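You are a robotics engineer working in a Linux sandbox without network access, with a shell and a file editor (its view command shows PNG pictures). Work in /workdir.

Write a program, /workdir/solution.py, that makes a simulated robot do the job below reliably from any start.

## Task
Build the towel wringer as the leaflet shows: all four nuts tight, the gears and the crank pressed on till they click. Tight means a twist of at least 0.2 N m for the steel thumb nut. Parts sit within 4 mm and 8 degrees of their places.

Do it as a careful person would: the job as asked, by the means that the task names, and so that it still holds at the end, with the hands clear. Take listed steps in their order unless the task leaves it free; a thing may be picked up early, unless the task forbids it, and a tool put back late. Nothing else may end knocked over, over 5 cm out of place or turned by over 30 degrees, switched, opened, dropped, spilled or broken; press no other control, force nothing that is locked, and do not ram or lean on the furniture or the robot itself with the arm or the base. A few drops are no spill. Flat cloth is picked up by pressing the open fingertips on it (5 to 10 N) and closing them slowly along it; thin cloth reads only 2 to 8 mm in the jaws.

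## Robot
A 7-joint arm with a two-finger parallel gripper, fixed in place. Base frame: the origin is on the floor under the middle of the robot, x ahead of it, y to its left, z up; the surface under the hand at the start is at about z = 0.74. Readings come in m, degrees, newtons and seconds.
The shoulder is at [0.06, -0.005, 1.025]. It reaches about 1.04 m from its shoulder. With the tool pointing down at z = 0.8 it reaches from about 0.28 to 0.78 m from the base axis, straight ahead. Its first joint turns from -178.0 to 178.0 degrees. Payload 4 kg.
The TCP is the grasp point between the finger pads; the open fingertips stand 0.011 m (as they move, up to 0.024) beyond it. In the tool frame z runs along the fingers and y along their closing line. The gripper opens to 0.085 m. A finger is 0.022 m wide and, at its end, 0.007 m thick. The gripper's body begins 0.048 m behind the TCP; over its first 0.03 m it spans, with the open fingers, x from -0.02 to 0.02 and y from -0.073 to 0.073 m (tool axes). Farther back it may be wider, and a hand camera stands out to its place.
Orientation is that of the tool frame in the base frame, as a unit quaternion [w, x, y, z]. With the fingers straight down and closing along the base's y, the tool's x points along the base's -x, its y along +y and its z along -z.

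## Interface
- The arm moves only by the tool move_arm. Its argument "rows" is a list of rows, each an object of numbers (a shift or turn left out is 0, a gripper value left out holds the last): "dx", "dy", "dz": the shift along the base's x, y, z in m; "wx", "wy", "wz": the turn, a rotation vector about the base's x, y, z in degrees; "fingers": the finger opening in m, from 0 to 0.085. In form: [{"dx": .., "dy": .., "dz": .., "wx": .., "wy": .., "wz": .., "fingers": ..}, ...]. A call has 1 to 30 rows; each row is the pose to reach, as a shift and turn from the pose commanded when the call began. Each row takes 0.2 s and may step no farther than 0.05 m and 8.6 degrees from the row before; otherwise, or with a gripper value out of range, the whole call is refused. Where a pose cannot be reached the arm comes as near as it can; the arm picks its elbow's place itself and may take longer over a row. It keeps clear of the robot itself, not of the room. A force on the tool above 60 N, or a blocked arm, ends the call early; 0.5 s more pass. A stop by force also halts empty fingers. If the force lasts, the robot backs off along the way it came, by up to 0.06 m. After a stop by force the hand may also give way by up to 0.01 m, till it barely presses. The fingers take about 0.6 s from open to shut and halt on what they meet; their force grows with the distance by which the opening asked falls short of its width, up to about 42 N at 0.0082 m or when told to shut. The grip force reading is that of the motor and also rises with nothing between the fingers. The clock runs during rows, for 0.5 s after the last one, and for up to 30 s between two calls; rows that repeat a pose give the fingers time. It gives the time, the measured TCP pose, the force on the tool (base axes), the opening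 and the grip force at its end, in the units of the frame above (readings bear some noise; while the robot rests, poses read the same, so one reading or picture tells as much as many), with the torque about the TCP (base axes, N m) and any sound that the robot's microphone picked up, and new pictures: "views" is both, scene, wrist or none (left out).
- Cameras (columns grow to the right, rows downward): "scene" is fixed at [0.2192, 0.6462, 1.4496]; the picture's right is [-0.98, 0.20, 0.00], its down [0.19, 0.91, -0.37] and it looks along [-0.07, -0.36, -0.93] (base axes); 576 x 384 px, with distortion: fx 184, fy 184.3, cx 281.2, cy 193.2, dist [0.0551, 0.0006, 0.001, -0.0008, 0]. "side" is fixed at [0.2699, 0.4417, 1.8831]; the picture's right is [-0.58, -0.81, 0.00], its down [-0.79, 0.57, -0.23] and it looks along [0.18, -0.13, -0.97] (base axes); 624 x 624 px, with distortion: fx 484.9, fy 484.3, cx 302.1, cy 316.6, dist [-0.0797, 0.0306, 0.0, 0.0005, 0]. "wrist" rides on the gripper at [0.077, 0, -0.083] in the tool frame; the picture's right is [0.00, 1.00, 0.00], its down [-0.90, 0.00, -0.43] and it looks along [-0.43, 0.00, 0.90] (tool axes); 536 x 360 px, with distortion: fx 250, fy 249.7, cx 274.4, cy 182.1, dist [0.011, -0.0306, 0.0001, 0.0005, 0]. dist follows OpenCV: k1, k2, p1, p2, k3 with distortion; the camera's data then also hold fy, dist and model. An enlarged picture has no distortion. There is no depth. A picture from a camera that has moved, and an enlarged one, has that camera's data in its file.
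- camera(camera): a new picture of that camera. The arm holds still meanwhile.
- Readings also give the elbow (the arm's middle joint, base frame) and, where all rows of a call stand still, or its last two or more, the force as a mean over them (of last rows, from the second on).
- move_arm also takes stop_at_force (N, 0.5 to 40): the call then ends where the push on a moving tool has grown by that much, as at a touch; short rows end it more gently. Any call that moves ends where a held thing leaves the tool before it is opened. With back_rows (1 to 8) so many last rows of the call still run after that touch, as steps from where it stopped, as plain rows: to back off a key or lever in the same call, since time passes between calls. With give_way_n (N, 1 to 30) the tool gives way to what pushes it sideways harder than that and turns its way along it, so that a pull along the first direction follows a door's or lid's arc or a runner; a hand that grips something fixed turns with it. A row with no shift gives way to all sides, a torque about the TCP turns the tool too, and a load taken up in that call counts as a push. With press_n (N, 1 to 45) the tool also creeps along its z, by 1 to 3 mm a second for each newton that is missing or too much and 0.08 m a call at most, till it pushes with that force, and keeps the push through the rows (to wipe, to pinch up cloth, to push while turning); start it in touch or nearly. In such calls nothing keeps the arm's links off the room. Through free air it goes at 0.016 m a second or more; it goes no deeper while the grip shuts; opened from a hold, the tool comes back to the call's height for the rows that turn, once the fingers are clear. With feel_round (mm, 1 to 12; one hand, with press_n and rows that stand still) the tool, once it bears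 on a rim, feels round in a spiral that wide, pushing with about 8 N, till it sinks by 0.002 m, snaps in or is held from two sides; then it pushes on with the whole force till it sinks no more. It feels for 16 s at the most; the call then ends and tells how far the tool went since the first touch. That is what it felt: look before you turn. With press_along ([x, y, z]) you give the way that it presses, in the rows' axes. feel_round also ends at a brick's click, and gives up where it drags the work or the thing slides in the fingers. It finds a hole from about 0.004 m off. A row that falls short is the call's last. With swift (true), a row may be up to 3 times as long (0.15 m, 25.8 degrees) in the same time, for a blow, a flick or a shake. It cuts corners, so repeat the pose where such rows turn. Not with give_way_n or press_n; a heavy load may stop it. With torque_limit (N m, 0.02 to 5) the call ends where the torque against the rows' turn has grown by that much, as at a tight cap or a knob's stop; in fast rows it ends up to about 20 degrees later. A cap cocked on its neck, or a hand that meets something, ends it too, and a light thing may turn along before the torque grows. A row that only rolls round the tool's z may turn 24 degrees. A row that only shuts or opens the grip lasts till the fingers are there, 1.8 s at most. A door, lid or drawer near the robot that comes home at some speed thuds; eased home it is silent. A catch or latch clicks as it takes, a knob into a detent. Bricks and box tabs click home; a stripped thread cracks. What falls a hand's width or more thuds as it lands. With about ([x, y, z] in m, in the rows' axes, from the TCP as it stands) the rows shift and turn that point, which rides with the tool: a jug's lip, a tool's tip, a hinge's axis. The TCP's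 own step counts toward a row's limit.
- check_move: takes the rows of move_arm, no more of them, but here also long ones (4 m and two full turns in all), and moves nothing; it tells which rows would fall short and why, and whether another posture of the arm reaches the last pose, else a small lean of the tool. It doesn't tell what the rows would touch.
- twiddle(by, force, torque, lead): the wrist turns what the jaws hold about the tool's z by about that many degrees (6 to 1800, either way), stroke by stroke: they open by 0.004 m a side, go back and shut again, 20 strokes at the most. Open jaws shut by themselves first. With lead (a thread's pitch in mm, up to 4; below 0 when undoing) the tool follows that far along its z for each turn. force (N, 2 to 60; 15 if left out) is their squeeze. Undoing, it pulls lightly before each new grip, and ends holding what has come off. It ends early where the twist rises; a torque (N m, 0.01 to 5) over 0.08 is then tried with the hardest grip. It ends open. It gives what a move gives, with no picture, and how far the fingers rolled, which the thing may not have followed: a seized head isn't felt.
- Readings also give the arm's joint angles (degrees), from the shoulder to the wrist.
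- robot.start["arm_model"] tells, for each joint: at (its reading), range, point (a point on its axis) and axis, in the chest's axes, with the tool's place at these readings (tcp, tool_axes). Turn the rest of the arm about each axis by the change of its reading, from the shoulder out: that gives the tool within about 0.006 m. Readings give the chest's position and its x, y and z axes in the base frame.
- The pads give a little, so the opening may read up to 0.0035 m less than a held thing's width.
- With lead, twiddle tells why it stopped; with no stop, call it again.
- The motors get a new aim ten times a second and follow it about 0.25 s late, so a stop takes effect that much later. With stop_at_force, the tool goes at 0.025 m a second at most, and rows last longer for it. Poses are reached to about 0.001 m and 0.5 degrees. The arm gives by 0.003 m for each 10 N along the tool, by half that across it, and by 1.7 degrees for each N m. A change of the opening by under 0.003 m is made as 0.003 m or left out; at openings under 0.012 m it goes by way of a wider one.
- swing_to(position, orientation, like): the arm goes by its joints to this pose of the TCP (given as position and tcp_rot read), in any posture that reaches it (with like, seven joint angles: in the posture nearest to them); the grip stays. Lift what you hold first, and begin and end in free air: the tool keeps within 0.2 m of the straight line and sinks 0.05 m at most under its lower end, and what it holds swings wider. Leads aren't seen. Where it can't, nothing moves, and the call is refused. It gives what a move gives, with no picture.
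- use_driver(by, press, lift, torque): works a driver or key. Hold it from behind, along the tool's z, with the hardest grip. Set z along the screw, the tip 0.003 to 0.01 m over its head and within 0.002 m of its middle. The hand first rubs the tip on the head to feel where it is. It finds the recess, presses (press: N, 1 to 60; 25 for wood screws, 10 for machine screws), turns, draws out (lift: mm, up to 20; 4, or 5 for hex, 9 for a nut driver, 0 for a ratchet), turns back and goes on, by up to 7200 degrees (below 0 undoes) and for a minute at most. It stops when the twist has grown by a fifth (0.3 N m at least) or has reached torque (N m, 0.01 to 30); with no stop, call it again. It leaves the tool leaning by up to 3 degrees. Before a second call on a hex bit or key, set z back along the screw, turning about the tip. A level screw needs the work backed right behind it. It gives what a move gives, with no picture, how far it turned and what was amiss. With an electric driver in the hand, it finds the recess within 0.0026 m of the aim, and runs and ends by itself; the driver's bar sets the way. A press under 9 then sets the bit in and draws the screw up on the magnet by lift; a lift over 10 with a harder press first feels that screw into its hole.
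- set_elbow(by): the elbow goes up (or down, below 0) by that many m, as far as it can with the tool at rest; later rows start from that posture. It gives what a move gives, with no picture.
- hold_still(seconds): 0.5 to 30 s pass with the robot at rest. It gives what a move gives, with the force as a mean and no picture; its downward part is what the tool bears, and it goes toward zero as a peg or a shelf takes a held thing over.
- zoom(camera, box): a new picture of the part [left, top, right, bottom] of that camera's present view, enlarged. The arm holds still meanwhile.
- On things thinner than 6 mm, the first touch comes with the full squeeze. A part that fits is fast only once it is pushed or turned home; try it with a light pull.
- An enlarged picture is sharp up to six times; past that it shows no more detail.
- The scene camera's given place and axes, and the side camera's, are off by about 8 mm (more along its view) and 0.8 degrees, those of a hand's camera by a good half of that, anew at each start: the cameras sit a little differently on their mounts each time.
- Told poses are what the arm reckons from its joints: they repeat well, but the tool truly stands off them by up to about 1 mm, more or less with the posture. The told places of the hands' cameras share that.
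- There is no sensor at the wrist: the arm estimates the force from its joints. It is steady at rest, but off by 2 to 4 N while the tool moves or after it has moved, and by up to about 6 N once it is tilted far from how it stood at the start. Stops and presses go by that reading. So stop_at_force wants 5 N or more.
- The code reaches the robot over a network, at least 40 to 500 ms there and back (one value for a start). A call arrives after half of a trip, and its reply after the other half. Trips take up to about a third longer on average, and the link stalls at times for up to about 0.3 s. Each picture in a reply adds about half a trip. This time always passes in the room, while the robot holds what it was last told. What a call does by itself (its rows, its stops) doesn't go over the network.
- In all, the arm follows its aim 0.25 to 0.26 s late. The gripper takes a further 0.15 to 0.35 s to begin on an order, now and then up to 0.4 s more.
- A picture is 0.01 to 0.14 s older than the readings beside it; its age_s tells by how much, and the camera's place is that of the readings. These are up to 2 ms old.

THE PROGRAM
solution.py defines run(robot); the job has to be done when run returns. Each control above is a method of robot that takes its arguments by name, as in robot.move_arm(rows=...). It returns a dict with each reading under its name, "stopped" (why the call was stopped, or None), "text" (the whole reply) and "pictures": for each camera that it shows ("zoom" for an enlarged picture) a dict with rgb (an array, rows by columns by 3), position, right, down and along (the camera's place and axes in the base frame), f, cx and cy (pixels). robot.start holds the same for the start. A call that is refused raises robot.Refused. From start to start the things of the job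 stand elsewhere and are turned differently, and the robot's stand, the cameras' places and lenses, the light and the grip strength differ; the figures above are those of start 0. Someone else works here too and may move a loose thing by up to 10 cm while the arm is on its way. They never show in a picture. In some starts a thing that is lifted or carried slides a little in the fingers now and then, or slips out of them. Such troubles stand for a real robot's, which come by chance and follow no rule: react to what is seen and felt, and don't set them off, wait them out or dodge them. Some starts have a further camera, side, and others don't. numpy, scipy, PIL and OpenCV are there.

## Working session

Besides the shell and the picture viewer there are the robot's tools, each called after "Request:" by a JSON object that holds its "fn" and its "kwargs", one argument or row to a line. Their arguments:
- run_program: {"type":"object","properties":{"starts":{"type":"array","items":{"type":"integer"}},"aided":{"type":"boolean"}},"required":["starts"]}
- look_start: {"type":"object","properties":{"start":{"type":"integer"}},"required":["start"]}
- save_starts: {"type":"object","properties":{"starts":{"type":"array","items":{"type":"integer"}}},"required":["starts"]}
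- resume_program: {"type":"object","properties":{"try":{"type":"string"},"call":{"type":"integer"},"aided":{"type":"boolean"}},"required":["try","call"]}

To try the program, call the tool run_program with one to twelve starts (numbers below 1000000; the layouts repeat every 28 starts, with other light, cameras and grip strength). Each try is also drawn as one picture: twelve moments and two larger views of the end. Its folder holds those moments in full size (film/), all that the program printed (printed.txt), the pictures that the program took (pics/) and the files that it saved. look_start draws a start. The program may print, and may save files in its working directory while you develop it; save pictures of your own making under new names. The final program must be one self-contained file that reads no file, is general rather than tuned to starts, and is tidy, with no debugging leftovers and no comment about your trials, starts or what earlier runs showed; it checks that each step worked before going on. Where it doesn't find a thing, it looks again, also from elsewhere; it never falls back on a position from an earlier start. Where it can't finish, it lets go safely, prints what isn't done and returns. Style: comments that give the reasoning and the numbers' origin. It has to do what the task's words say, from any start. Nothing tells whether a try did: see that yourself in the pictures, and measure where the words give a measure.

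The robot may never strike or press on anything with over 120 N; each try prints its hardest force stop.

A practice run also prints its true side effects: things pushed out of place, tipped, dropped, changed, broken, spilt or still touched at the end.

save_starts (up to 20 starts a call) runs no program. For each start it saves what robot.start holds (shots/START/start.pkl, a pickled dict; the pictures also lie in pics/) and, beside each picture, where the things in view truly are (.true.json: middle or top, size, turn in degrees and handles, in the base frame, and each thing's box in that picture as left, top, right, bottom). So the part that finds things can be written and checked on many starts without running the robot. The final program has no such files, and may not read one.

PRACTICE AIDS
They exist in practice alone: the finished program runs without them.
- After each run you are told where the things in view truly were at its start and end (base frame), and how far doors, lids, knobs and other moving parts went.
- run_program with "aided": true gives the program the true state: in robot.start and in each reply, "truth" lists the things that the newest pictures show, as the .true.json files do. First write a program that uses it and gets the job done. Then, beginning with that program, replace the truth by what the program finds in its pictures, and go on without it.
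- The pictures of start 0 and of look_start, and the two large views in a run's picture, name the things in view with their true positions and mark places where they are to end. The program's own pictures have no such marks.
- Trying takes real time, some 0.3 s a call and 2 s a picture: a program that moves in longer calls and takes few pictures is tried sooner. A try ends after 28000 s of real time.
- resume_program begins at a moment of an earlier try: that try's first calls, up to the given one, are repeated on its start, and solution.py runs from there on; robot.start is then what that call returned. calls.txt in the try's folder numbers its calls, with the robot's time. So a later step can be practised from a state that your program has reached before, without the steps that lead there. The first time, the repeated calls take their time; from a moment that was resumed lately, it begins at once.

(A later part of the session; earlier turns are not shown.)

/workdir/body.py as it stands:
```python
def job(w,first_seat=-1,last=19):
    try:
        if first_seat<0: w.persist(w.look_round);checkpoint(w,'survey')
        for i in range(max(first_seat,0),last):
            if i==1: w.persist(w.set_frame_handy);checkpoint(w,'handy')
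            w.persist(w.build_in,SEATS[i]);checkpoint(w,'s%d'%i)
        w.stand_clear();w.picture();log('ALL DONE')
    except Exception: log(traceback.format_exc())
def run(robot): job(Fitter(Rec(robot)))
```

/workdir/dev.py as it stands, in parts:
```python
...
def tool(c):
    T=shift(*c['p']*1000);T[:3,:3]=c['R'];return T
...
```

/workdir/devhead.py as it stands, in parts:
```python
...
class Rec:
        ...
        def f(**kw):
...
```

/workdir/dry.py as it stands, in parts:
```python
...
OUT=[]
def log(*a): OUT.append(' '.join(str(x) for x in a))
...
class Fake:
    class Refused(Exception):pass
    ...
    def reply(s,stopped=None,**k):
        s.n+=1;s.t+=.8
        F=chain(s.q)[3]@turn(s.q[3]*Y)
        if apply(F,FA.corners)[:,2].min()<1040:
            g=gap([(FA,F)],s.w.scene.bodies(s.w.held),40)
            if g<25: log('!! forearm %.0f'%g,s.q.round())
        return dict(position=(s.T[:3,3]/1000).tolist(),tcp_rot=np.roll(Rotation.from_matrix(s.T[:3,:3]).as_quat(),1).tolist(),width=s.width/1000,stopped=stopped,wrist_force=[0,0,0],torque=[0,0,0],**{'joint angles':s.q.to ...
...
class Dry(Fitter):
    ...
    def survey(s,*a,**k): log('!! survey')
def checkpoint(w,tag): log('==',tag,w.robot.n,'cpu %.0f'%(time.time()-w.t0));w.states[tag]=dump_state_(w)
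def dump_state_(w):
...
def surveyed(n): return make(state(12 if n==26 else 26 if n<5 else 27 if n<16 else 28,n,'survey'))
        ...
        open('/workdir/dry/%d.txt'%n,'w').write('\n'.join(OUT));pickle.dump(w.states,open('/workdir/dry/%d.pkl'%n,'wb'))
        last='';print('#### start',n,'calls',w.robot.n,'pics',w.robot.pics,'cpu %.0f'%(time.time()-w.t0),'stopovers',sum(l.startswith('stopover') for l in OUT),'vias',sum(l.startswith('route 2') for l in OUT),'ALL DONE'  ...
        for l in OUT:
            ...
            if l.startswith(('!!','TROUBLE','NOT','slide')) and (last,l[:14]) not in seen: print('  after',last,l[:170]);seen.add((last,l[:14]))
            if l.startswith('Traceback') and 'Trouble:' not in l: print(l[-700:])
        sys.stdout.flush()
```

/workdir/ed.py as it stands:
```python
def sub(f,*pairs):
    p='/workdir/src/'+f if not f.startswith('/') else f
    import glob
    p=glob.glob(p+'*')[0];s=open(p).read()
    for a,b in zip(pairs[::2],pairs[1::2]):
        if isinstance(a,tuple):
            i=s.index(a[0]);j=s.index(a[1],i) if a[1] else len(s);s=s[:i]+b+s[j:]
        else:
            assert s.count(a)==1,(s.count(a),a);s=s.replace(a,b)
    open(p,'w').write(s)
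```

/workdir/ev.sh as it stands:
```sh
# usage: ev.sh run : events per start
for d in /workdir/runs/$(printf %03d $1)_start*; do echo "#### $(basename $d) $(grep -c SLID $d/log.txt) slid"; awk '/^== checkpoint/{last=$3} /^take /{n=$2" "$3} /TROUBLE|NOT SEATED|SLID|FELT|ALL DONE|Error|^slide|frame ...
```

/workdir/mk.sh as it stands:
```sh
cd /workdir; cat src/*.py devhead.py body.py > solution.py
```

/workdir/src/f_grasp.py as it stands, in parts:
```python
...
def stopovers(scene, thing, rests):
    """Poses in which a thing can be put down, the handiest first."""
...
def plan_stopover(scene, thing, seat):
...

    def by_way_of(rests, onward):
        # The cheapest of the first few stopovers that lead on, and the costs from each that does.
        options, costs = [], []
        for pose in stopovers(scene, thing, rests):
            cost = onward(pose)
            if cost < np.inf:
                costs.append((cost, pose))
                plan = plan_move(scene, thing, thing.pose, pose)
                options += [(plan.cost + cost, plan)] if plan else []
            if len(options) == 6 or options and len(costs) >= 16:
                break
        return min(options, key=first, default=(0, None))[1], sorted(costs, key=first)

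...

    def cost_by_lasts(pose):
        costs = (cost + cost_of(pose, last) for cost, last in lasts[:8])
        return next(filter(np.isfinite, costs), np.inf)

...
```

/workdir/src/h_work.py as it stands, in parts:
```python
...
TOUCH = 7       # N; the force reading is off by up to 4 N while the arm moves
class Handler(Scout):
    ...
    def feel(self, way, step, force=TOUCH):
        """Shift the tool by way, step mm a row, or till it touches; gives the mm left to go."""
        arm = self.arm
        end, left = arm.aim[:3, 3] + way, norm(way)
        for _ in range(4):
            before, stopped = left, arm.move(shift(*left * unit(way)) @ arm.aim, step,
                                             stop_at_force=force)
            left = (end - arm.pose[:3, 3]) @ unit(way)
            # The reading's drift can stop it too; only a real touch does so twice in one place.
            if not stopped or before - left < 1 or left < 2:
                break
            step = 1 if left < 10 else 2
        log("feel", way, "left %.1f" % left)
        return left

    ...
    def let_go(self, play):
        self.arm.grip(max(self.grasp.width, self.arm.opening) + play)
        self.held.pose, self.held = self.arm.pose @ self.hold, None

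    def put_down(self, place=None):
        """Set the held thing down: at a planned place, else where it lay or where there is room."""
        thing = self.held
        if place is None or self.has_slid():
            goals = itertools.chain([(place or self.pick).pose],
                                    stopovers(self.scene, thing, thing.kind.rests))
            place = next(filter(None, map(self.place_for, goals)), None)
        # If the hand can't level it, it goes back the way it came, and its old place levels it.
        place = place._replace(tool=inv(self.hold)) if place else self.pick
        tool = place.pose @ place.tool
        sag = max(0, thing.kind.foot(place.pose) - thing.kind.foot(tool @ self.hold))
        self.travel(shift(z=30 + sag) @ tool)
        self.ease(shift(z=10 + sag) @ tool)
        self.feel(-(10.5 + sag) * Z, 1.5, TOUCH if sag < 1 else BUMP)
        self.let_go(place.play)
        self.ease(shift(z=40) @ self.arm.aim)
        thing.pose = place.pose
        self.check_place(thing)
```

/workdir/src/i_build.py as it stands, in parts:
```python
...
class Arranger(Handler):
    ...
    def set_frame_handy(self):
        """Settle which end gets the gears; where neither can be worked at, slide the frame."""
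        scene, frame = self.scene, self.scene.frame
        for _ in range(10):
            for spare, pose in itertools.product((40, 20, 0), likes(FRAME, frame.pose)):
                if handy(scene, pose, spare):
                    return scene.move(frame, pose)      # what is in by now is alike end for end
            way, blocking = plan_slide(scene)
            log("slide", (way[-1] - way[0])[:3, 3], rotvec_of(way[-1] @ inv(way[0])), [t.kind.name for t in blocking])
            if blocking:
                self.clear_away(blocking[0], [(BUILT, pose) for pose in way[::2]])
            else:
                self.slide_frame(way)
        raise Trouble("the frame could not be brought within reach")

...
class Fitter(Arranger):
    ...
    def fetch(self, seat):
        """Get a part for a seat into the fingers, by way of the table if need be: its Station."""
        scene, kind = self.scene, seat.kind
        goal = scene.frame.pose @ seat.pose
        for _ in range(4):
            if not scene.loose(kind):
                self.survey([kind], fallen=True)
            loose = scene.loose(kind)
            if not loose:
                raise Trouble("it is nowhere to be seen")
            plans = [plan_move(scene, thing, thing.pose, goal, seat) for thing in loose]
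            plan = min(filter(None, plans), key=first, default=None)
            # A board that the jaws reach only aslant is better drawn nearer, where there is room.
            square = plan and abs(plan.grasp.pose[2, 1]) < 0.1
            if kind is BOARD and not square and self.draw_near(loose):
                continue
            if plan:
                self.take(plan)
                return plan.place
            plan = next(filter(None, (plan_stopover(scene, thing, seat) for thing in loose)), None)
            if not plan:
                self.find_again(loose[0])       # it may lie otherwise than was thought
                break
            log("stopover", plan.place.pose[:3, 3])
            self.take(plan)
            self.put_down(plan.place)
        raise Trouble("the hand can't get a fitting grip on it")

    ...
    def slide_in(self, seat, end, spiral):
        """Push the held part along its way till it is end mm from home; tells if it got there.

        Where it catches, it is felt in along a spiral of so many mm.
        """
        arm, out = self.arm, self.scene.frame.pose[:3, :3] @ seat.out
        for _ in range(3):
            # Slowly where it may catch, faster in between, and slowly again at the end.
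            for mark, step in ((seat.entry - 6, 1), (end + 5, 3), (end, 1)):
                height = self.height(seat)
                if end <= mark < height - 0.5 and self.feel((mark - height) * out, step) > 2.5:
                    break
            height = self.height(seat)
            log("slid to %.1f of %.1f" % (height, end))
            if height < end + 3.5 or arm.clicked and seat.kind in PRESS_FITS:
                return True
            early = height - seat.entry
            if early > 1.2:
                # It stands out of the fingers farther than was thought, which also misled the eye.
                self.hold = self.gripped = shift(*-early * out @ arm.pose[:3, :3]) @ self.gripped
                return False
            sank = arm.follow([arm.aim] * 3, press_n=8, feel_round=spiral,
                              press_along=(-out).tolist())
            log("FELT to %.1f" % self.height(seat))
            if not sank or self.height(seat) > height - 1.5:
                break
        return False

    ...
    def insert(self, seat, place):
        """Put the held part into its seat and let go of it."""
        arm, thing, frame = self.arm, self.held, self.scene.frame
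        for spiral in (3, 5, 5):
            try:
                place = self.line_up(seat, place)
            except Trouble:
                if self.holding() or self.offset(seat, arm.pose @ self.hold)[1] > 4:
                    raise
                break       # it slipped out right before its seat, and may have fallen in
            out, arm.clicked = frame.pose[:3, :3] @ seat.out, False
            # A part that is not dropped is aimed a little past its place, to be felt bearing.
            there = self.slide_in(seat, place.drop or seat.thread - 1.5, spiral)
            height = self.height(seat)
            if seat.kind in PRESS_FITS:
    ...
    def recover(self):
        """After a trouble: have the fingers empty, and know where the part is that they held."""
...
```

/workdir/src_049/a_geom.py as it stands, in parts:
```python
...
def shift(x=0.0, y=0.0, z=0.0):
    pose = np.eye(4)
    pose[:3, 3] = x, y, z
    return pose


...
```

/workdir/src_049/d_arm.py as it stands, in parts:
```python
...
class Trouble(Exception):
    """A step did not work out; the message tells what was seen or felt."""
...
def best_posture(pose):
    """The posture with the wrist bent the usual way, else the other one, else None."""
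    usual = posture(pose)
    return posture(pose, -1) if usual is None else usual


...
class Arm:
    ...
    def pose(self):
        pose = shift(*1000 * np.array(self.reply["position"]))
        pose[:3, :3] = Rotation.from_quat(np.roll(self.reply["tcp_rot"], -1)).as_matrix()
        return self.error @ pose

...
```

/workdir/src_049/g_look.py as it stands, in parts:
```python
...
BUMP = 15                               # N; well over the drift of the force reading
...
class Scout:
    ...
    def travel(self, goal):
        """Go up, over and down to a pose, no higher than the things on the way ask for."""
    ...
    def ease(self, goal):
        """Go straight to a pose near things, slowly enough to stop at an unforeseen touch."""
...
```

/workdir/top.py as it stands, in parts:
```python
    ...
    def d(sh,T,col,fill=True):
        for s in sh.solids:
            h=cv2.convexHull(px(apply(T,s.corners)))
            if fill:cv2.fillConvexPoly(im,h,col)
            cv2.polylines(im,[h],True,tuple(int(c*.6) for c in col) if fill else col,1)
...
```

```bash
cd /workdir && python -V; python -c "import coverage" ; python -c "import pyflakes"; python -c "import pylint"; cat > fuzz.py <<'EOF'
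# fault injection on the dry robot: python fuzz.py SEED... ; reports non-Trouble exceptions and collects line coverage
import sys
seeds=list(map(int,sys.argv[1:]));sys.argv=['x']
exec(open('/workdir/dry.py').read())
COV=set()
def tr(f,e,a):
    fn=f.f_code.co_filename
    if fn.endswith(('g_look.py','h_work.py','i_build.py')) or fn.endswith(('f_grasp.py','d_arm.py')) and f.f_code.co_name in('swing','call','follow','plan_stopover','by_way_of','cost_by_lasts','plan_slide'):
        def loc(f,e,a): COV.add((fn,f.f_lineno));return loc
        return loc
R=None;P=.1
def fit(views,shape,pose,doubt,reaches,basis=None):
    np.asarray(doubt,float).reshape(6);list(reaches);[v.eye for v in views]
    u=R.random()
    if u<P: return shift(*R.normal(0,1,3)*np.minimum(doubt[:3],3))@pose,R.uniform(0,.5)
    return pose,.6
ma=Fake.move_arm;sw=Fake.swing_to;tw=Fake.twiddle
def move_arm(s,rows,**k):
    if 'stop_at_force' in k and (R.random()<(P/5 if k['stop_at_force']==15 else P*1.5) or getattr(s,'block',0) and k['stop_at_force']!=15):
        again=getattr(s,'block',0);s.block=0 if again else int(R.random()<.8)
        n=0 if again else R.integers(len(rows))
        if n: ma(s,rows[:n],**k)
        return s.reply('touch')
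    s.block=0
    r=ma(s,rows,**k)
    if 'feel_round' in k and R.random()<.6:
        s.T=shift(*2.5*np.array(k['press_along']))@s.T;r=s.reply('sank')
    if 'press_n' in k and R.random()<.6: r['heard']=''
    if s.w.held and R.random()<P/8: s.width=0.;r=s.reply('left the tool')
    return r
def swing_to(s,**k):
    if R.random()<(.7 if getattr(s,'ref',0) else P): s.ref=1;raise s.Refused('no way')
    s.ref=0;return sw(s,**k)
Fake.move_arm=move_arm;Fake.swing_to=swing_to;Fake.check=lambda *a:0
Fake.twiddle=lambda s,**k:s.reply('tight' if R.random()>.3 else None)
def find_again(s,t):
    log('find again')
    if t.kind.small:
        t.pose=next(iter(R.permutation(list(stopovers(s.scene,t,t.kind.rests)))))
    else: t.pose=s.home[id(t)]
Dry.find_again=find_again
def checkpoint(w,tag): log('==',tag)
def persist(self,step,*a):
    for left in range(12):
        try: self.recover();return step(*a)
        except Trouble as t: log('TROUBLE',t)
    log('GAVEUP',a and a[0].kind.name)
    raise Trouble('gave up')
Dry.persist=persist
for seed in seeds:
    R=np.random.default_rng(seed);P=R.choice([.06,.12,.2]);OUT.clear();n=seed%28
    if n==5: continue
    w=surveyed(n);w.home={id(t):t.pose for t in w.scene.things}
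    sys.settrace(tr);job(w,0);sys.settrace(None)
    open('/workdir/dry/f%d.txt'%seed,'w').write('\n'.join(OUT));pickle.dump(COV,open('/workdir/dry/cov%d.pkl'%seed,'wb'))
    print(seed,P,'calls',w.robot.n,'cpu %.0f'%(time.time()-w.t0),[l for l in OUT if l.startswith('==')][-1:],sum(l.startswith('TROU') for l in OUT),[l for l in OUT if l.startswith(('GAVE','TROU'))][-2:] if 'ALL DONE' not in OUT[-1] else 'ok')
    if OUT[-1].startswith('Traceback') and 'Trouble:' not in OUT[-1].strip().split('\n')[-1]: print(OUT[-1][-900:])
    sys.stdout.flush()
EOF
export OMP_NUM_THREADS=1 OPENBLAS_NUM_THREADS=1; (timeout 560 python fuzz.py 0 2 4 6 8 > d1.txt 2>&1 & timeout 560 python fuzz.py 1 3 7 9 11 > d2.txt 2>&1; wait); cat d1.txt d2.txt
```

```text
Python 3.13.15
0 0.2 calls 484 cpu 175 ['== s7'] 17 ['TROUBLE a move through free air ended early (left the tool)', 'TROUBLE a move through free air ended early (touch)']
Traceback (most recent call last):
  File "<string>", line 6, in job
  File "/workdir/fuzz.py", line 45, in persist
    try: self.recover();return step(*a)
                               ~~~~^^^^
  File "/workdir/src/i_build.py", line 426, in build_in
    self.insert(seat, self.fetch(seat))
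    ~~~~~~~~~~~^^^^^^^^^^^^^^^^^^^^^^^^
  File "/workdir/src/i_build.py", line 296, in insert
    self.ease(shift(*45 * out) @ arm.aim)
                          ^^^
UnboundLocalError: cannot access local variable 'out' where it is not associated with a value

2 0.2 calls 289 cpu 63 ['== s5'] 9 ['TROUBLE a move through free air ended early (left the tool)', 'TROUBLE a move through free air ended early (touch)']
Traceback (most recent call last):
  File "<string>", line 6, in job
  File "/workdir/fuzz.py", line 45, in persist
    try: self.recover();return step(*a)
                               ~~~~^^^^
  File "/workdir/src/i_build.py", line 426, in build_in
    self.insert(seat, self.fetch(seat))
    ~~~~~~~~~~~^^^^^^^^^^^^^^^^^^^^^^^^
  File "/workdir/src/i_build.py", line 296, in insert
    self.ease(shift(*45 * out) @ arm.aim)
                          ^^^
UnboundLocalError: cannot access local variable 'out' where it is not associated with a value

4 0.2 calls 208 cpu 78 ['== s2'] 9 ['TROUBLE it was no longer where it had been seen', 'TROUBLE a move through free air ended early (touch)']
Traceback (most recent call last):
  File "<string>", line 6, in job
  File "/workdir/fuzz.py", line 45, in persist
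    try: self.recover();return step(*a)
                               ~~~~^^^^
  File "/workdir/src/i_build.py", line 426, in build_in
    self.insert(seat, self.fetch(seat))
    ~~~~~~~~~~~^^^^^^^^^^^^^^^^^^^^^^^^
  File "/workdir/src/i_build.py", line 296, in insert
    self.ease(shift(*45 * out) @ arm.aim)
                          ^^^
UnboundLocalError: cannot access local variable 'out' where it is not associated with a value

6 0.12 calls 1216 cpu 229 ['== s18'] 28 ok
1 0.12 calls 1173 cpu 269 ['== s18'] 22 ok
3 0.2 calls 281 cpu 129 ['== s3'] 23 ['TROUBLE a pose is out of reach', 'GAVEUP feed board']
7 0.2 calls 119 cpu 21 ['== s1'] 1 ['TROUBLE it has slid too far in the fingers']
Traceback (most recent call last):
  File "<string>", line 6, in job
  File "/workdir/fuzz.py", line 45, in persist
    try: self.recover();return step(*a)
                               ~~~~^^^^
  File "/workdir/src/i_build.py", line 426, in build_in
    self.insert(seat, self.fetch(seat))
    ~~~~~~~~~~~^^^^^^^^^^^^^^^^^^^^^^^^
  File "/workdir/src/i_build.py", line 296, in insert
    self.ease(shift(*45 * out) @ arm.aim)
                          ^^^
UnboundLocalError: cannot access local variable 'out' where it is not associated with a value

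9 0.12 calls 182 cpu 41 ['== s2'] 6 ['TROUBLE it has slid too far in the fingers', 'TROUBLE a move through free air ended early (left the tool)']
Traceback (most recent call last):
  File "<string>", line 6, in job
  File "/workdir/fuzz.py", line 45, in persist
    try: self.recover();return step(*a)
                               ~~~~^^^^
  File "/workdir/src/i_build.py", line 426, in build_in
    self.insert(seat, self.fetch(seat))
    ~~~~~~~~~~~^^^^^^^^^^^^^^^^^^^^^^^^
  File "/workdir/src/i_build.py", line 296, in insert
    self.ease(shift(*45 * out) @ arm.aim)
                          ^^^
UnboundLocalError: cannot access local variable 'out' where it is not associated with a value
Traceback (most recent call last):
  File "<string>", line 1, in <module>
    import coverage
ModuleNotFoundError: No module named 'coverage'
Traceback (most recent call last):
  File "<string>", line 1, in <module>
    import pyflakes
ModuleNotFoundError: No module named 'pyflakes'
Traceback (most recent call last):
  File "<string>", line 1, in <module>
    import pylint
ModuleNotFoundError: No module named 'pylint'
```

```bash
cd /workdir && cat > e.py <<'EOF'
from ed import sub
sub('i_','''        arm, thing, frame = self.arm, self.held, self.scene.frame
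        for spiral''','''        arm, thing, frame = self.arm, self.held, self.scene.frame
        out = frame.pose[:3, :3] @ seat.out
        for spiral''')
EOF
python e.py; awk '/== s3/{p=1} p' dry/f3.txt | grep -vE '^route' | cut -c1-150 | head -70
```

```text
== s3
take feed board 11.2 [889.05 -37.37 762.41] [37.49 -3.65 17.64] [-0.17  0.25 -0.95] 14.0 0
close_up feed board [888.83 -40.28 758.4 ] [-0.21 -2.91 -0.01] [0. 0. 0.] 0.36 1.00
feel [ 10.48   2.6  -33.29] left -0.0
close_up feed board [888.83 -40.28 758.4 ] [0. 0. 0.] [0. 0. 0.] 0.60 1.00
gripped feed board 44.0 [-0. -0.  0.]
feel [0. 0. 8.] left 0.0
hold [-0.2  0.  -0. ] [-0.  0.  0.] 0.13 [-0. -0.  0.] [ 0. 10. -0.] 0.60
SLID
TROUBLE a move through free air ended early (left the tool)
TROUBLE a pose is out of reach
TROUBLE a pose is out of reach
TROUBLE a pose is out of reach
TROUBLE a pose is out of reach
TROUBLE a pose is out of reach
TROUBLE a pose is out of reach
TROUBLE a pose is out of reach
TROUBLE a pose is out of reach
TROUBLE a pose is out of reach
TROUBLE a pose is out of reach
TROUBLE a pose is out of reach
GAVEUP feed board
Traceback (most recent call last):
  File "<string>", line 6, in job
  File "/workdir/fuzz.py", line 48, in persist
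    raise Trouble('gave up')
Trouble: gave up
```

```bash
cd /workdir && cat > e.py <<'EOF'
from ed import sub
sub('h_','''        self.travel(shift(z=30 + sag) @ tool)
        self.ease(shift(z=10 + sag) @ tool)
        self.feel(-(10.5 + sag) * Z, 1.5, TOUCH if sag < 1 else BUMP)
        self.let_go(place.play)
        self.ease(shift(z=40) @ self.arm.aim)
''','''        # At the end of the arm's reach, the hand can come and go only along the fingers.
        up = -tool[:3, 2] if best_posture(shift(z=40 + sag) @ tool) is None else Z
        self.travel(shift(*(30 + sag) * up) @ tool)
        self.ease(shift(*(10 + sag) * up) @ tool)
        self.feel(-(10.5 + sag) * up, 1.5, TOUCH if sag < 1 else BUMP)
        self.let_go(place.play)
        self.ease(shift(*40 * up) @ self.arm.aim)
''')
sub('/workdir/fuzz.py',"s.width=0.;r=","s.width=0.;s.w.want*=R.random()<.3;r=")
EOF
python e.py; export OMP_NUM_THREADS=1 OPENBLAS_NUM_THREADS=1; (nohup python fuzz.py $(seq 0 2 27) > d1.txt 2>&1 &) ; (nohup python fuzz.py $(seq 1 2 27) > d2.txt 2>&1 &) ; sh mk.sh; echo ok
```

```text
ok
```

Request:
{"fn": "run_program", "kwargs": {
  "starts": [164,165,166,167,168,169,170,171,172,173,174,175]
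}}

```text
start 164: the program ran to its end; ended at 2221 s after 877 calls; force stops 0; side effects: none; picture: runs/060_start164/film.png
truly, at the start (base frame, m): wringer frame middle [0.618, 0.221, 0.841], turned 4.0 degrees; drip pan middle [0.42, 0.155, 0.751], turned -95.0 degrees; bearing block middle [0.85, 0.017, 0.753], turned 79.0 degrees; pressure saddle middle [0.695, 0.06, 0.752], turned -30.0 degrees; coil spring middle [0.606, 0.074, 0.753], turned -156.0 degrees; bearing block middle [0.538, -0.069, 0.753], turned 95.0 degrees; pressure saddle middle [0.348, -0.065, 0.752], turned -136.0 degrees; coil spring middle [0.396, -0.13, 0.753], turned 4.0 degrees; lower roller middle [0.397, 0.559, 0.768], turned 173.0 degrees; upper roller middle [0.478, 0.557, 0.768], turned 172.0 degrees; feed board middle [0.644, 0.508, 0.762], turned -88.0 degrees; feed board middle [0.72, 0.51, 0.762], turned -88.0 degrees; bridge middle [0.643, -0.093, 0.762], turned -84.0 degrees; steel thumb nut middle [0.446, -0.275, 0.747], turned -123.0 degrees; steel thumb nut middle [0.502, -0.28, 0.747], turned -160.0 degrees; steel thumb nut middle [0.497, 0.096, 0.747], turned 179.0 degrees
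truly, at the end (base frame, m): wringer frame middle [0.558, 0.243, 0.841], turned -11.0 degrees; drip pan middle [0.559, 0.244, 0.763], turned -11.0 degrees; bearing block middle [0.657, 0.224, 0.818], turned 169.0 degrees; pressure saddle middle [0.461, 0.262, 0.89], turned -11.0 degrees; coil spring middle [0.461, 0.263, 0.905], turned -165.0 degrees; bearing block middle [0.461, 0.262, 0.818], turned 169.0 degrees; pressure saddle middle [0.657, 0.223, 0.89], turned 169.0 degrees; coil spring middle [0.657, 0.224, 0.905], turned -68.0 degrees; lower roller middle [0.545, 0.246, 0.823], turned 79.0 degrees; upper roller middle [0.554, 0.243, 0.866], turned 79.0 degrees; feed board middle [0.545, 0.178, 0.839], turned 169.0 degrees; feed board middle [0.572, 0.308, 0.839], turned 169.0 degrees; bridge middle [0.559, 0.242, 0.924], turned -11.0 degrees; steel thumb nut middle [0.466, 0.29, 0.935], turned -97.0 degrees; steel thumb nut middle [0.455, 0.235, 0.935], turned -156.0 degrees; steel thumb nut middle [0.662, 0.251, 0.935], turned 135.0 degrees

start 165: the program ran to its end; ended at 2487 s after 1089 calls; force stops 0; side effects: none; picture: runs/060_start165/film.png
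truly, at the start (base frame, m): wringer frame middle [0.573, 0.187, 0.841], turned -91.0 degrees; drip pan middle [0.4, 0.236, 0.751], turned -108.0 degrees; bearing block middle [0.477, -0.14, 0.753], turned -39.0 degrees; pressure saddle middle [0.431, 0.051, 0.752], turned -115.0 degrees; coil spring middle [0.739, -0.053, 0.753], turned -159.0 degrees; bearing block middle [0.73, 0.205, 0.753], turned 110.0 degrees; pressure saddle middle [0.396, -0.109, 0.752], turned 29.0 degrees; coil spring middle [0.514, 0.019, 0.753], turned -81.0 degrees; lower roller middle [0.369, 0.507, 0.768], turned -174.0 degrees; upper roller middle [0.448, 0.524, 0.768], turned -174.0 degrees; feed board middle [0.639, 0.511, 0.762], turned -57.0 degrees; feed board middle [0.703, 0.553, 0.762], turned -57.0 degrees; bridge middle [0.636, -0.077, 0.762], turned -92.0 degrees; steel thumb nut middle [0.712, 0.05, 0.747], turned 84.0 degrees; steel thumb nut middle [0.672, -0.291, 0.747], turned 163.0 degrees; steel thumb nut middle [0.736, -0.105, 0.747], turned -4.0 degrees
truly, at the end (base frame, m): wringer frame middle [0.573, 0.188, 0.841], turned -91.0 degrees; drip pan middle [0.573, 0.187, 0.763], turned 88.0 degrees; bearing block middle [0.57, 0.088, 0.818], turned -91.0 degrees; pressure saddle middle [0.571, 0.088, 0.89], turned -91.0 degrees; coil spring middle [0.57, 0.088, 0.905], turned -150.0 degrees; bearing block middle [0.575, 0.288, 0.818], turned 89.0 degrees; pressure saddle middle [0.576, 0.288, 0.89], turned -91.0 degrees; coil spring middle [0.575, 0.288, 0.905], turned 167.0 degrees; lower roller middle [0.572, 0.174, 0.823], turned 179.0 degrees; upper roller middle [0.574, 0.183, 0.866], turned 179.0 degrees; feed board middle [0.639, 0.186, 0.839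], turned 88.0 degrees; feed board middle [0.507, 0.189, 0.839], turned 89.0 degrees; bridge middle [0.573, 0.188, 0.924], turned -91.0 degrees; steel thumb nut middle [0.599, 0.087, 0.935], turned 58.0 degrees; steel thumb nut middle [0.543, 0.088, 0.935], turned -165.0 degrees; steel thumb nut middle [0.547, 0.288, 0.935], turned 124.0 degrees

start 166: the program ran to its end; ended at 1847 s after 798 calls; force stops 0; side effects: none; picture: runs/060_start166/film.png
truly, at the start (base frame, m): wringer frame middle [0.503, 0.093, 0.841], turned -92.0 degrees; drip pan middle [0.352, 0.093, 0.751], turned -87.0 degrees; bearing block middle [0.546, -0.446, 0.753], turned -106.0 degrees; pressure saddle middle [0.331, -0.244, 0.752], turned -72.0 degrees; coil spring middle [0.485, -0.069, 0.753], turned 155.0 degrees; bearing block middle [0.412, -0.097, 0.753], turned 33.0 degrees; pressure saddle middle [0.475, -0.403, 0.752], turned -67.0 degrees; coil spring middle [0.307, -0.387, 0.753], turned -80.0 degrees; lower roller middle [0.35, 0.385, 0.768], turned 161.0 degrees; upper roller middle [0.429, 0.367, 0.768], turned 160.0 degrees; feed board middle [0.537, 0.37, 0.762], turned -90.0 degrees; feed board middle [0.613, 0.37, 0.762], turned -90.0 degrees; bridge middle [0.645, -0.269, 0.762], turned -94.0 degrees; steel thumb nut middle [0.555, -0.139, 0.747], turned 75.0 degrees; steel thumb nut middle [0.459, -0.187, 0.747], turned 35.0 degrees; steel thumb nut middle [0.315, -0.045, 0.747], turned 164.0 degrees
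truly, at the end (base frame, m): wringer frame middle [0.503, 0.093, 0.841], turned -92.0 degrees; drip pan middle [0.504, 0.092, 0.763], turned 88.0 degrees; bearing block middle [0.499, -0.007, 0.818], turned -92.0 degrees; pressure saddle middle [0.507, 0.193, 0.89], turned -92.0 degrees; coil spring middle [0.506, 0.193, 0.905], turned 23.0 degrees; bearing block middle [0.506, 0.193, 0.818], turned 88.0 degrees; pressure saddle middle [0.499, -0.007, 0.89], turned -92.0 degrees; lower roller middle [0.502, 0.079, 0.823], turned 178.0 degrees; upper roller middle [0.503, 0.088, 0.866], turned 178.0 degrees; feed board middle [0.569, 0.089, 0.839], turned -92.0 degrees; feed board middle [0.437, 0.095, 0.839], turned -92.0 degrees; bridge middle [0.504, 0.093, 0.924], turned 88.0 degrees; steel thumb nut middle [0.471, -0.006, 0.935], turned 44.0 degrees; steel thumb nut middle [0.535, 0.192, 0.935], turned 71.0 degrees; steel thumb nut middle [0.479, 0.194, 0.935], turned -80.0 degrees; steel thumb nut middle [0.527, -0.008, 0.935], turned -109.0 degrees

start 167: the program ran to its end; ended at 1757 s after 789 calls; force stops 0; side effects: none; picture: runs/060_start167/film.png
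truly, at the start (base frame, m): wringer frame middle [0.518, 0.196, 0.841], turned -94.0 degrees; drip pan middle [0.33, 0.254, 0.751], turned -77.0 degrees; bearing block middle [0.417, 0.019, 0.753], turned -172.0 degrees; pressure saddle middle [0.485, -0.173, 0.752], turned 153.0 degrees; coil spring middle [0.354, -0.041, 0.753], turned -31.0 degrees; bearing block middle [0.36, 0.101, 0.753], turned -136.0 degrees; pressure saddle middle [0.685, 0.143, 0.752], turned 12.0 degrees; coil spring middle [0.319, 0.027, 0.753], turned 11.0 degrees; lower roller middle [0.338, 0.509, 0.768], turned -164.0 degrees; upper roller middle [0.413, 0.539, 0.768], turned -165.0 degrees; feed board middle [0.595, 0.553, 0.762], turned -99.0 degrees; feed board middle [0.67, 0.541, 0.762], turned -99.0 degrees; bridge middle [0.631, -0.088, 0.762], turned -79.0 degrees; steel thumb nut middle [0.453, -0.093, 0.747], turned 69.0 degrees; steel thumb nut middle [0.332, -0.103, 0.747], turned -144.0 degrees; steel thumb nut middle [0.306, -0.279, 0.747], turned -44.0 degrees
truly, at the end (base frame, m): wringer frame middle [0.518, 0.196, 0.841], turned -94.0 degrees; drip pan middle [0.518, 0.196, 0.763], turned 85.0 degrees; bearing block middle [0.511, 0.097, 0.818], turned -94.0 degrees; pressure saddle middle [0.525, 0.296, 0.89], turned 86.0 degrees; coil spring middle [0.51, 0.096, 0.905], turned -36.0 degrees; bearing block middle [0.525, 0.296, 0.818], turned -94.0 degrees; pressure saddle middle [0.511, 0.097, 0.89], turned -94.0 degrees; coil spring middle [0.525, 0.297, 0.905], turned 167.0 degrees; lower roller middle [0.517, 0.182, 0.823], turned 176.0 degrees; upper roller middle [0.518, 0.191, 0.866], turned 176.0 degrees; feed board middle [0.584, 0.192, 0.839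], turned -94.0 degrees; feed board middle [0.452, 0.2, 0.839], turned -94.0 degrees; bridge middle [0.518, 0.196, 0.924], turned 86.0 degrees; steel thumb nut middle [0.539, 0.094, 0.935], turned 57.0 degrees; steel thumb nut middle [0.497, 0.297, 0.935], turned -139.0 degrees; steel thumb nut middle [0.553, 0.294, 0.935], turned -20.0 degrees

start 168: the program ran to its end; ended at 1987 s after 873 calls; force stops 0; side effects: none; picture: runs/060_start168/film.png
truly, at the start (base frame, m): wringer frame middle [0.519, 0.271, 0.841], turned -86.0 degrees; drip pan middle [0.367, 0.27, 0.751], turned -93.0 degrees; bearing block middle [0.701, 0.202, 0.753], turned -109.0 degrees; pressure saddle middle [0.469, -0.231, 0.752], turned -8.0 degrees; coil spring middle [0.813, 0.032, 0.753], turned -100.0 degrees; bearing block middle [0.567, -0.269, 0.753], turned 157.0 degrees; pressure saddle middle [0.545, -0.018, 0.752], turned -16.0 degrees; coil spring middle [0.44, -0.183, 0.753], turned 49.0 degrees; lower roller middle [0.4, 0.602, 0.768], turned 166.0 degrees; upper roller middle [0.48, 0.591, 0.768], turned 166.0 degrees; feed board middle [0.581, 0.591, 0.762], turned -93.0 degrees; feed board middle [0.657, 0.587, 0.762], turned -93.0 degrees; bridge middle [0.665, -0.05, 0.762], turned -90.0 degrees; steel thumb nut middle [0.46, -0.055, 0.747], turned 31.0 degrees; steel thumb nut middle [0.724, 0.028, 0.747], turned 6.0 degrees; steel thumb nut middle [0.411, 0.021, 0.747], turned 117.0 degrees
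truly, at the end (base frame, m): wringer frame middle [0.519, 0.271, 0.841], turned -86.0 degrees; drip pan middle [0.519, 0.27, 0.763], turned -87.0 degrees; bearing block middle [0.512, 0.371, 0.818], turned -86.0 degrees; pressure saddle middle [0.513, 0.371, 0.89], turned 94.0 degrees; coil spring middle [0.512, 0.371, 0.905], turned -106.0 degrees; bearing block middle [0.527, 0.171, 0.818], turned -86.0 degrees; pressure saddle middle [0.527, 0.171, 0.89], turned -86.0 degrees; coil spring middle [0.526, 0.171, 0.905], turned 124.0 degrees; lower roller middle [0.52, 0.257, 0.823], turned -176.0 degrees; upper roller middle [0.52, 0.266, 0.866], turned -176.0 degrees; feed board middle [0.586, 0.276, 0.839], turned -86.0 degrees; feed board middle [0.453, 0.266, 0.839], turned -86.0 degrees; bridge middle [0.519, 0.27, 0.924], turned 94.0 degrees; steel thumb nut middle [0.54, 0.372, 0.935], turned 37.0 degrees; steel thumb nut middle [0.554, 0.173, 0.935], turned -17.0 degrees; steel thumb nut middle [0.485, 0.368, 0.935], turned 167.0 degrees

start 169: the program ran to its end; ended at 1895 s after 803 calls; force stops 0; side effects: none; picture: runs/060_start169/film.png
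truly, at the start (base frame, m): wringer frame middle [0.653, 0.197, 0.841], turned -100.0 degrees; drip pan middle [0.443, 0.13, 0.751], turned 92.0 degrees; bearing block middle [0.447, -0.086, 0.753], turned 38.0 degrees; pressure saddle middle [0.544, -0.209, 0.752], turned -74.0 degrees; coil spring middle [0.505, 0.118, 0.753], turned 175.0 degrees; bearing block middle [0.525, -0.165, 0.753], turned -99.0 degrees; pressure saddle middle [0.718, -0.267, 0.752], turned -70.0 degrees; coil spring middle [0.36, -0.096, 0.753], turned 146.0 degrees; lower roller middle [0.436, 0.471, 0.768], turned -177.0 degrees; upper roller middle [0.516, 0.483, 0.768], turned -178.0 degrees; feed board middle [0.656, 0.473, 0.762], turned -72.0 degrees; feed board middle [0.728, 0.497, 0.762], turned -72.0 degrees; bridge middle [0.675, -0.105, 0.762], turned -86.0 degrees; steel thumb nut middle [0.496, -0.02, 0.747], turned -152.0 degrees; steel thumb nut middle [0.558, -0.016, 0.747], turned -68.0 degrees; steel thumb nut middle [0.509, -0.086, 0.747], turned -120.0 degrees
truly, at the end (base frame, m): wringer frame middle [0.621, 0.208, 0.841], turned -83.0 degrees; drip pan middle [0.621, 0.207, 0.763], turned 97.0 degrees; bearing block middle [0.633, 0.109, 0.818], turned 97.0 degrees; pressure saddle middle [0.633, 0.109, 0.89], turned -83.0 degrees; coil spring middle [0.61, 0.308, 0.905], turned 109.0 degrees; bearing block middle [0.609, 0.308, 0.818], turned -83.0 degrees; pressure saddle middle [0.61, 0.308, 0.89], turned -83.0 degrees; coil spring middle [0.633, 0.109, 0.905], turned 160.0 degrees; lower roller middle [0.622, 0.195, 0.823], turned -173.0 degrees; upper roller middle [0.623, 0.204, 0.866], turned -173.0 degrees; feed board middle [0.687, 0.217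, 0.839], turned -83.0 degrees; feed board middle [0.556, 0.201, 0.839], turned -83.0 degrees; bridge middle [0.62, 0.208, 0.924], turned 97.0 degrees; steel thumb nut middle [0.582, 0.304, 0.935], turned -120.0 degrees; steel thumb nut middle [0.605, 0.106, 0.935], turned -44.0 degrees; steel thumb nut middle [0.638, 0.311, 0.935], turned -85.0 degrees

start 170: the program ran to its end; ended at 2177 s after 922 calls; force stops 0; side effects: none; picture: runs/060_start170/film.png
truly, at the start (base frame, m): wringer frame middle [0.301, 0.555, 0.841], turned -45.0 degrees; drip pan middle [0.199, 0.414, 0.751], turned 160.0 degrees; bearing block middle [0.717, 0.194, 0.753], turned -61.0 degrees; pressure saddle middle [0.558, 0.214, 0.752], turned -8.0 degrees; coil spring middle [0.5, 0.386, 0.753], turned -23.0 degrees; bearing block middle [0.399, 0.415, 0.753], turned -123.0 degrees; pressure saddle middle [0.78, 0.331, 0.752], turned 167.0 degrees; coil spring middle [0.307, 0.256, 0.753], turned -116.0 degrees; lower roller middle [-0.004, 0.651, 0.768], turned -146.0 degrees; upper roller middle [0.058, 0.702, 0.768], turned -147.0 degrees; feed board middle [0.138, 0.823, 0.762], turned -63.0 degrees; feed board middle [0.206, 0.857, 0.762], turned -63.0 degrees; bridge middle [0.6, 0.456, 0.762], turned -53.0 degrees; steel thumb nut middle [0.426, 0.631, 0.747], turned 48.0 degrees; steel thumb nut middle [0.469, 0.428, 0.747], turned -69.0 degrees; steel thumb nut middle [0.6, 0.275, 0.747], turned -35.0 degrees
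truly, at the end (base frame, m): wringer frame middle [0.281, 0.544, 0.841], turned -34.0 degrees; drip pan middle [0.281, 0.544, 0.763], turned 146.0 degrees; bearing block middle [0.364, 0.487, 0.818], turned -34.0 degrees; pressure saddle middle [0.364, 0.488, 0.89], turned -34.0 degrees; coil spring middle [0.365, 0.488, 0.905], turned 12.0 degrees; bearing block middle [0.198, 0.601, 0.818], turned -34.0 degrees; pressure saddle middle [0.199, 0.601, 0.89], turned 146.0 degrees; coil spring middle [0.199, 0.6, 0.905], turned -101.0 degrees; lower roller middle [0.292, 0.536, 0.823], turned -124.0 degrees; upper roller middle [0.285, 0.542, 0.866], turned -124.0 degrees; feed board middle [0.319, 0.598, 0.839], turned -34.0 degrees; feed board middle [0.244, 0.49, 0.839], turned -35.0 degrees; bridge middle [0.282, 0.544, 0.924], turned -34.0 degrees; steel thumb nut middle [0.215, 0.623, 0.935], turned 73.0 degrees; steel thumb nut middle [0.38, 0.51, 0.935], turned -57.0 degrees; steel thumb nut middle [0.183, 0.577, 0.935], turned -115.0 degrees

start 171: the program ran to its end; ended at 2113 s after 919 calls; force stops 0; side effects: none; picture: runs/060_start171/film.png
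truly, at the start (base frame, m): wringer frame middle [0.662, -0.239, 0.841], turned 148.0 degrees; drip pan middle [0.444, -0.145, 0.751], turned 63.0 degrees; bearing block middle [0.657, -0.472, 0.753], turned 62.0 degrees; pressure saddle middle [0.478, -0.356, 0.752], turned 35.0 degrees; coil spring middle [0.268, -0.53, 0.753], turned 114.0 degrees; bearing block middle [0.417, -0.392, 0.753], turned 55.0 degrees; pressure saddle middle [0.356, -0.268, 0.752], turned -144.0 degrees; coil spring middle [0.614, -0.435, 0.753], turned 0.0 degrees; lower roller middle [0.698, 0.117, 0.768], turned 135.0 degrees; upper roller middle [0.761, 0.067, 0.768], turned 135.0 degrees; feed board middle [0.89, -0.04, 0.762], turned -111.0 degrees; feed board middle [0.961, -0.066, 0.762], turned -111.0 degrees; bridge middle [0.47, -0.535, 0.762], turned -116.0 degrees; steel thumb nut middle [0.305, -0.468, 0.747], turned 179.0 degrees; steel thumb nut middle [0.455, -0.264, 0.747], turned 103.0 degrees; steel thumb nut middle [0.318, -0.689, 0.747], turned 121.0 degrees
truly, at the end (base frame, m): wringer frame middle [0.591, -0.151, 0.841], turned 128.0 degrees; drip pan middle [0.592, -0.151, 0.763], turned -52.0 degrees; bearing block middle [0.654, -0.229, 0.818], turned 128.0 degrees; pressure saddle middle [0.529, -0.073, 0.89], turned 128.0 degrees; coil spring middle [0.529, -0.073, 0.905], turned 146.0 degrees; bearing block middle [0.53, -0.072, 0.818], turned 128.0 degrees; pressure saddle middle [0.653, -0.229, 0.89], turned -52.0 degrees; coil spring middle [0.654, -0.229, 0.905], turned 96.0 degrees; lower roller middle [0.583, -0.14, 0.823], turned 38.0 degrees; upper roller middle [0.588, -0.148, 0.866], turned 38.0 degrees; feed board middle [0.54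, -0.192, 0.839], turned -51.0 degrees; feed board middle [0.643, -0.11, 0.839], turned 128.0 degrees; bridge middle [0.591, -0.151, 0.924], turned -51.0 degrees; steel thumb nut middle [0.507, -0.089, 0.935], turned -125.0 degrees; steel thumb nut middle [0.551, -0.055, 0.935], turned 90.0 degrees; steel thumb nut middle [0.675, -0.212, 0.935], turned 138.0 degrees

start 172: the program ran to its end; ended at 2957 s after 1098 calls; force stops 0; side effects: none; picture: runs/060_start172/film.png
truly, at the start (base frame, m): wringer frame middle [0.655, -0.26, 0.841], turned 28.0 degrees; drip pan middle [0.502, -0.145, 0.751], turned 58.0 degrees; bearing block middle [0.399, -0.387, 0.753], turned -122.0 degrees; pressure saddle middle [0.296, -0.331, 0.752], turned -129.0 degrees; coil spring middle [0.239, -0.497, 0.753], turned 84.0 degrees; bearing block middle [0.206, -0.435, 0.753], turned -148.0 degrees; pressure saddle middle [0.31, -0.661, 0.752], turned -14.0 degrees; coil spring middle [0.404, -0.309, 0.753], turned 96.0 degrees; lower roller middle [0.685, 0.089, 0.768], turned 136.0 degrees; upper roller middle [0.749, 0.04, 0.768], turned 136.0 degrees; feed board middle [0.884, -0.023, 0.762], turned -141.0 degrees; feed board middle [0.932, -0.082, 0.762], turned -141.0 degrees; bridge middle [0.437, -0.554, 0.762], turned -135.0 degrees; steel thumb nut middle [0.344, -0.368, 0.747], turned -139.0 degrees; steel thumb nut middle [0.524, -0.578, 0.747], turned -101.0 degrees; steel thumb nut middle [0.44, -0.26, 0.747], turned -172.0 degrees
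truly, at the end (base frame, m): wringer frame middle [0.565, -0.268, 0.841], turned 19.0 degrees; drip pan middle [0.566, -0.268, 0.763], turned 19.0 degrees; bearing block middle [0.47, -0.301, 0.818], turned -160.0 degrees; pressure saddle middle [0.471, -0.301, 0.89], turned -161.0 degrees; coil spring middle [0.659, -0.235, 0.905], turned -128.0 degrees; bearing block middle [0.659, -0.234, 0.818], turned -160.0 degrees; pressure saddle middle [0.66, -0.235, 0.89], turned 19.0 degrees; coil spring middle [0.471, -0.301, 0.905], turned -45.0 degrees; lower roller middle [0.551, -0.272, 0.823], turned 110.0 degrees; upper roller middle [0.561, -0.27, 0.866], turned 109.0 degrees; feed board middle [0.588, -0.33, 0.839], turned -160.0 degrees; feed board middle [0.544, -0.206, 0.839], turned -160.0 degrees; bridge middle [0.564, -0.268, 0.924], turned -161.0 degrees; steel thumb nut middle [0.668, -0.261, 0.935], turned 149.0 degrees; steel thumb nut middle [0.65, -0.208, 0.935], turned 85.0 degrees; steel thumb nut middle [0.48, -0.328, 0.935], turned -107.0 degrees

start 173: the program ran to its end; ended at 2061 s after 885 calls; force stops 0; side effects: none; picture: runs/060_start173/film.png
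truly, at the start (base frame, m): wringer frame middle [0.397, 0.479, 0.841], turned -75.0 degrees; drip pan middle [0.247, 0.3, 0.751], turned -57.0 degrees; bearing block middle [0.546, 0.233, 0.753], turned -80.0 degrees; pressure saddle middle [0.396, 0.158, 0.752], turned -152.0 degrees; coil spring middle [0.746, 0.093, 0.753], turned -20.0 degrees; bearing block middle [0.749, 0.158, 0.753], turned 163.0 degrees; pressure saddle middle [0.469, 0.167, 0.752], turned -3.0 degrees; coil spring middle [0.572, 0.197, 0.753], turned -41.0 degrees; lower roller middle [0.034, 0.523, 0.768], turned -136.0 degrees; upper roller middle [0.085, 0.585, 0.768], turned -136.0 degrees; feed board middle [0.19, 0.719, 0.762], turned -57.0 degrees; feed board middle [0.254, 0.76, 0.762], turned -57.0 degrees; bridge middle [0.643, 0.313, 0.762], turned -42.0 degrees; steel thumb nut middle [0.439, 0.22, 0.747], turned -121.0 degrees; steel thumb nut middle [0.6, 0.407, 0.747], turned 174.0 degrees; steel thumb nut middle [0.486, 0.293, 0.747], turned -150.0 degrees
truly, at the end (base frame, m): wringer frame middle [0.374, 0.479, 0.841], turned -64.0 degrees; drip pan middle [0.375, 0.478, 0.763], turned 116.0 degrees; bearing block middle [0.331, 0.57, 0.818], turned -64.0 degrees; pressure saddle middle [0.331, 0.569, 0.89], turned -64.0 degrees; coil spring middle [0.331, 0.569, 0.905], turned 66.0 degrees; bearing block middle [0.418, 0.389, 0.818], turned 116.0 degrees; pressure saddle middle [0.417, 0.389, 0.89], turned -64.0 degrees; coil spring middle [0.418, 0.389, 0.905], turned 5.0 degrees; lower roller middle [0.381, 0.467, 0.823], turned -154.0 degrees; upper roller middle [0.376, 0.475, 0.866], turned 26.0 degrees; feed board middle [0.315, 0.451, 0.839], turned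 -65.0 degrees; feed board middle [0.434, 0.507, 0.839], turned -64.0 degrees; bridge middle [0.375, 0.479, 0.924], turned 116.0 degrees; steel thumb nut middle [0.357, 0.581, 0.935], turned -78.0 degrees; steel thumb nut middle [0.306, 0.557, 0.935], turned 163.0 degrees; steel thumb nut middle [0.443, 0.401, 0.935], turned -128.0 degrees

start 174: the program ran to its end; ended at 2415 s after 945 calls; force stops 0; side effects: none; picture: runs/060_start174/film.png
truly, at the start (base frame, m): wringer frame middle [0.375, 0.548, 0.841], turned -136.0 degrees; drip pan middle [0.239, 0.365, 0.751], turned -52.0 degrees; bearing block middle [0.747, 0.169, 0.753], turned -115.0 degrees; pressure saddle middle [0.611, 0.236, 0.752], turned -115.0 degrees; coil spring middle [0.422, 0.293, 0.753], turned 151.0 degrees; bearing block middle [0.495, 0.148, 0.753], turned 150.0 degrees; pressure saddle middle [0.484, 0.353, 0.752], turned -94.0 degrees; coil spring middle [0.384, 0.213, 0.753], turned -148.0 degrees; lower roller middle [0.035, 0.628, 0.768], turned -117.0 degrees; upper roller middle [0.065, 0.703, 0.768], turned -118.0 degrees; feed board middle [0.236, 0.742, 0.762], turned -26.0 degrees; feed board middle [0.269, 0.81, 0.762], turned -26.0 degrees; bridge middle [0.625, 0.369, 0.762], turned -44.0 degrees; steel thumb nut middle [0.569, 0.293, 0.747], turned 146.0 degrees; steel thumb nut middle [0.665, 0.599, 0.747], turned 69.0 degrees; steel thumb nut middle [0.391, 0.339, 0.747], turned 5.0 degrees
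truly, at the end (base frame, m): wringer frame middle [0.328, 0.348, 0.841], turned -79.0 degrees; drip pan middle [0.33, 0.347, 0.763], turned -79.0 degrees; bearing block middle [0.309, 0.446, 0.818], turned -79.0 degrees; pressure saddle middle [0.348, 0.25, 0.89], turned -79.0 degrees; coil spring middle [0.348, 0.25, 0.905], turned 109.0 degrees; bearing block middle [0.348, 0.25, 0.818], turned 101.0 degrees; pressure saddle middle [0.309, 0.446, 0.89], turned -79.0 degrees; coil spring middle [0.309, 0.446, 0.905], turned -85.0 degrees; lower roller middle [0.331, 0.334, 0.823], turned -169.0 degrees; upper roller middle [0.33, 0.344, 0.866], turned -169.0 degrees; feed board middle [0.394, 0.361, 0.839], turned -79.0 degrees; feed board middle [0.264, 0.335, 0.839], turned 101.0 degrees; bridge middle [0.329, 0.348, 0.924], turned -79.0 degrees; steel thumb nut middle [0.375, 0.255, 0.935], turned 136.0 degrees; steel thumb nut middle [0.282, 0.44, 0.935], turned 106.0 degrees; steel thumb nut middle [0.32, 0.244, 0.935], turned -5.0 degrees

start 175: the program ran to its end; ended at 2489 s after 862 calls; force stops 0; side effects: none; picture: runs/060_start175/film.png
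truly, at the start (base frame, m): wringer frame middle [0.618, 0.182, 0.841], turned 138.0 degrees; drip pan middle [0.389, 0.216, 0.751], turned -88.0 degrees; bearing block middle [0.339, -0.212, 0.753], turned 21.0 degrees; pressure saddle middle [0.562, -0.083, 0.752], turned -85.0 degrees; coil spring middle [0.472, -0.124, 0.753], turned 109.0 degrees; bearing block middle [0.734, -0.025, 0.753], turned 6.0 degrees; pressure saddle middle [0.629, -0.003, 0.752], turned 111.0 degrees; coil spring middle [0.381, -0.275, 0.753], turned -33.0 degrees; lower roller middle [0.431, 0.487, 0.768], turned -179.0 degrees; upper roller middle [0.511, 0.496, 0.768], turned -180.0 degrees; feed board middle [0.632, 0.482, 0.762], turned -79.0 degrees; feed board middle [0.707, 0.497, 0.762], turned -79.0 degrees; bridge middle [0.665, -0.15, 0.762], turned -90.0 degrees; steel thumb nut middle [0.396, -0.363, 0.747], turned -149.0 degrees; steel thumb nut middle [0.536, -0.037, 0.747], turned 35.0 degrees; steel thumb nut middle [0.36, -0.16, 0.747], turned 78.0 degrees
truly, at the end (base frame, m): wringer frame middle [0.601, 0.187, 0.841], turned 143.0 degrees; drip pan middle [0.602, 0.186, 0.763], turned -37.0 degrees; bearing block middle [0.522, 0.247, 0.818], turned 143.0 degrees; pressure saddle middle [0.522, 0.246, 0.89], turned -37.0 degrees; coil spring middle [0.522, 0.247, 0.905], turned -178.0 degrees; bearing block middle [0.682, 0.127, 0.818], turned -37.0 degrees; pressure saddle middle [0.682, 0.126, 0.89], turned 143.0 degrees; coil spring middle [0.682, 0.126, 0.905], turned -9.0 degrees; lower roller middle [0.591, 0.196, 0.823], turned 53.0 degrees; upper roller middle [0.598, 0.189, 0.866], turned 53.0 degrees; feed board middle [0.562, 0.134, 0.839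], turned 143.0 degrees; feed board middle [0.642, 0.24, 0.839], turned 143.0 degrees; bridge middle [0.601, 0.186, 0.924], turned -37.0 degrees; steel thumb nut middle [0.505, 0.224, 0.935], turned -119.0 degrees; steel thumb nut middle [0.538, 0.269, 0.935], turned 35.0 degrees; steel thumb nut middle [0.698, 0.149, 0.935], turned 69.0 degrees
```

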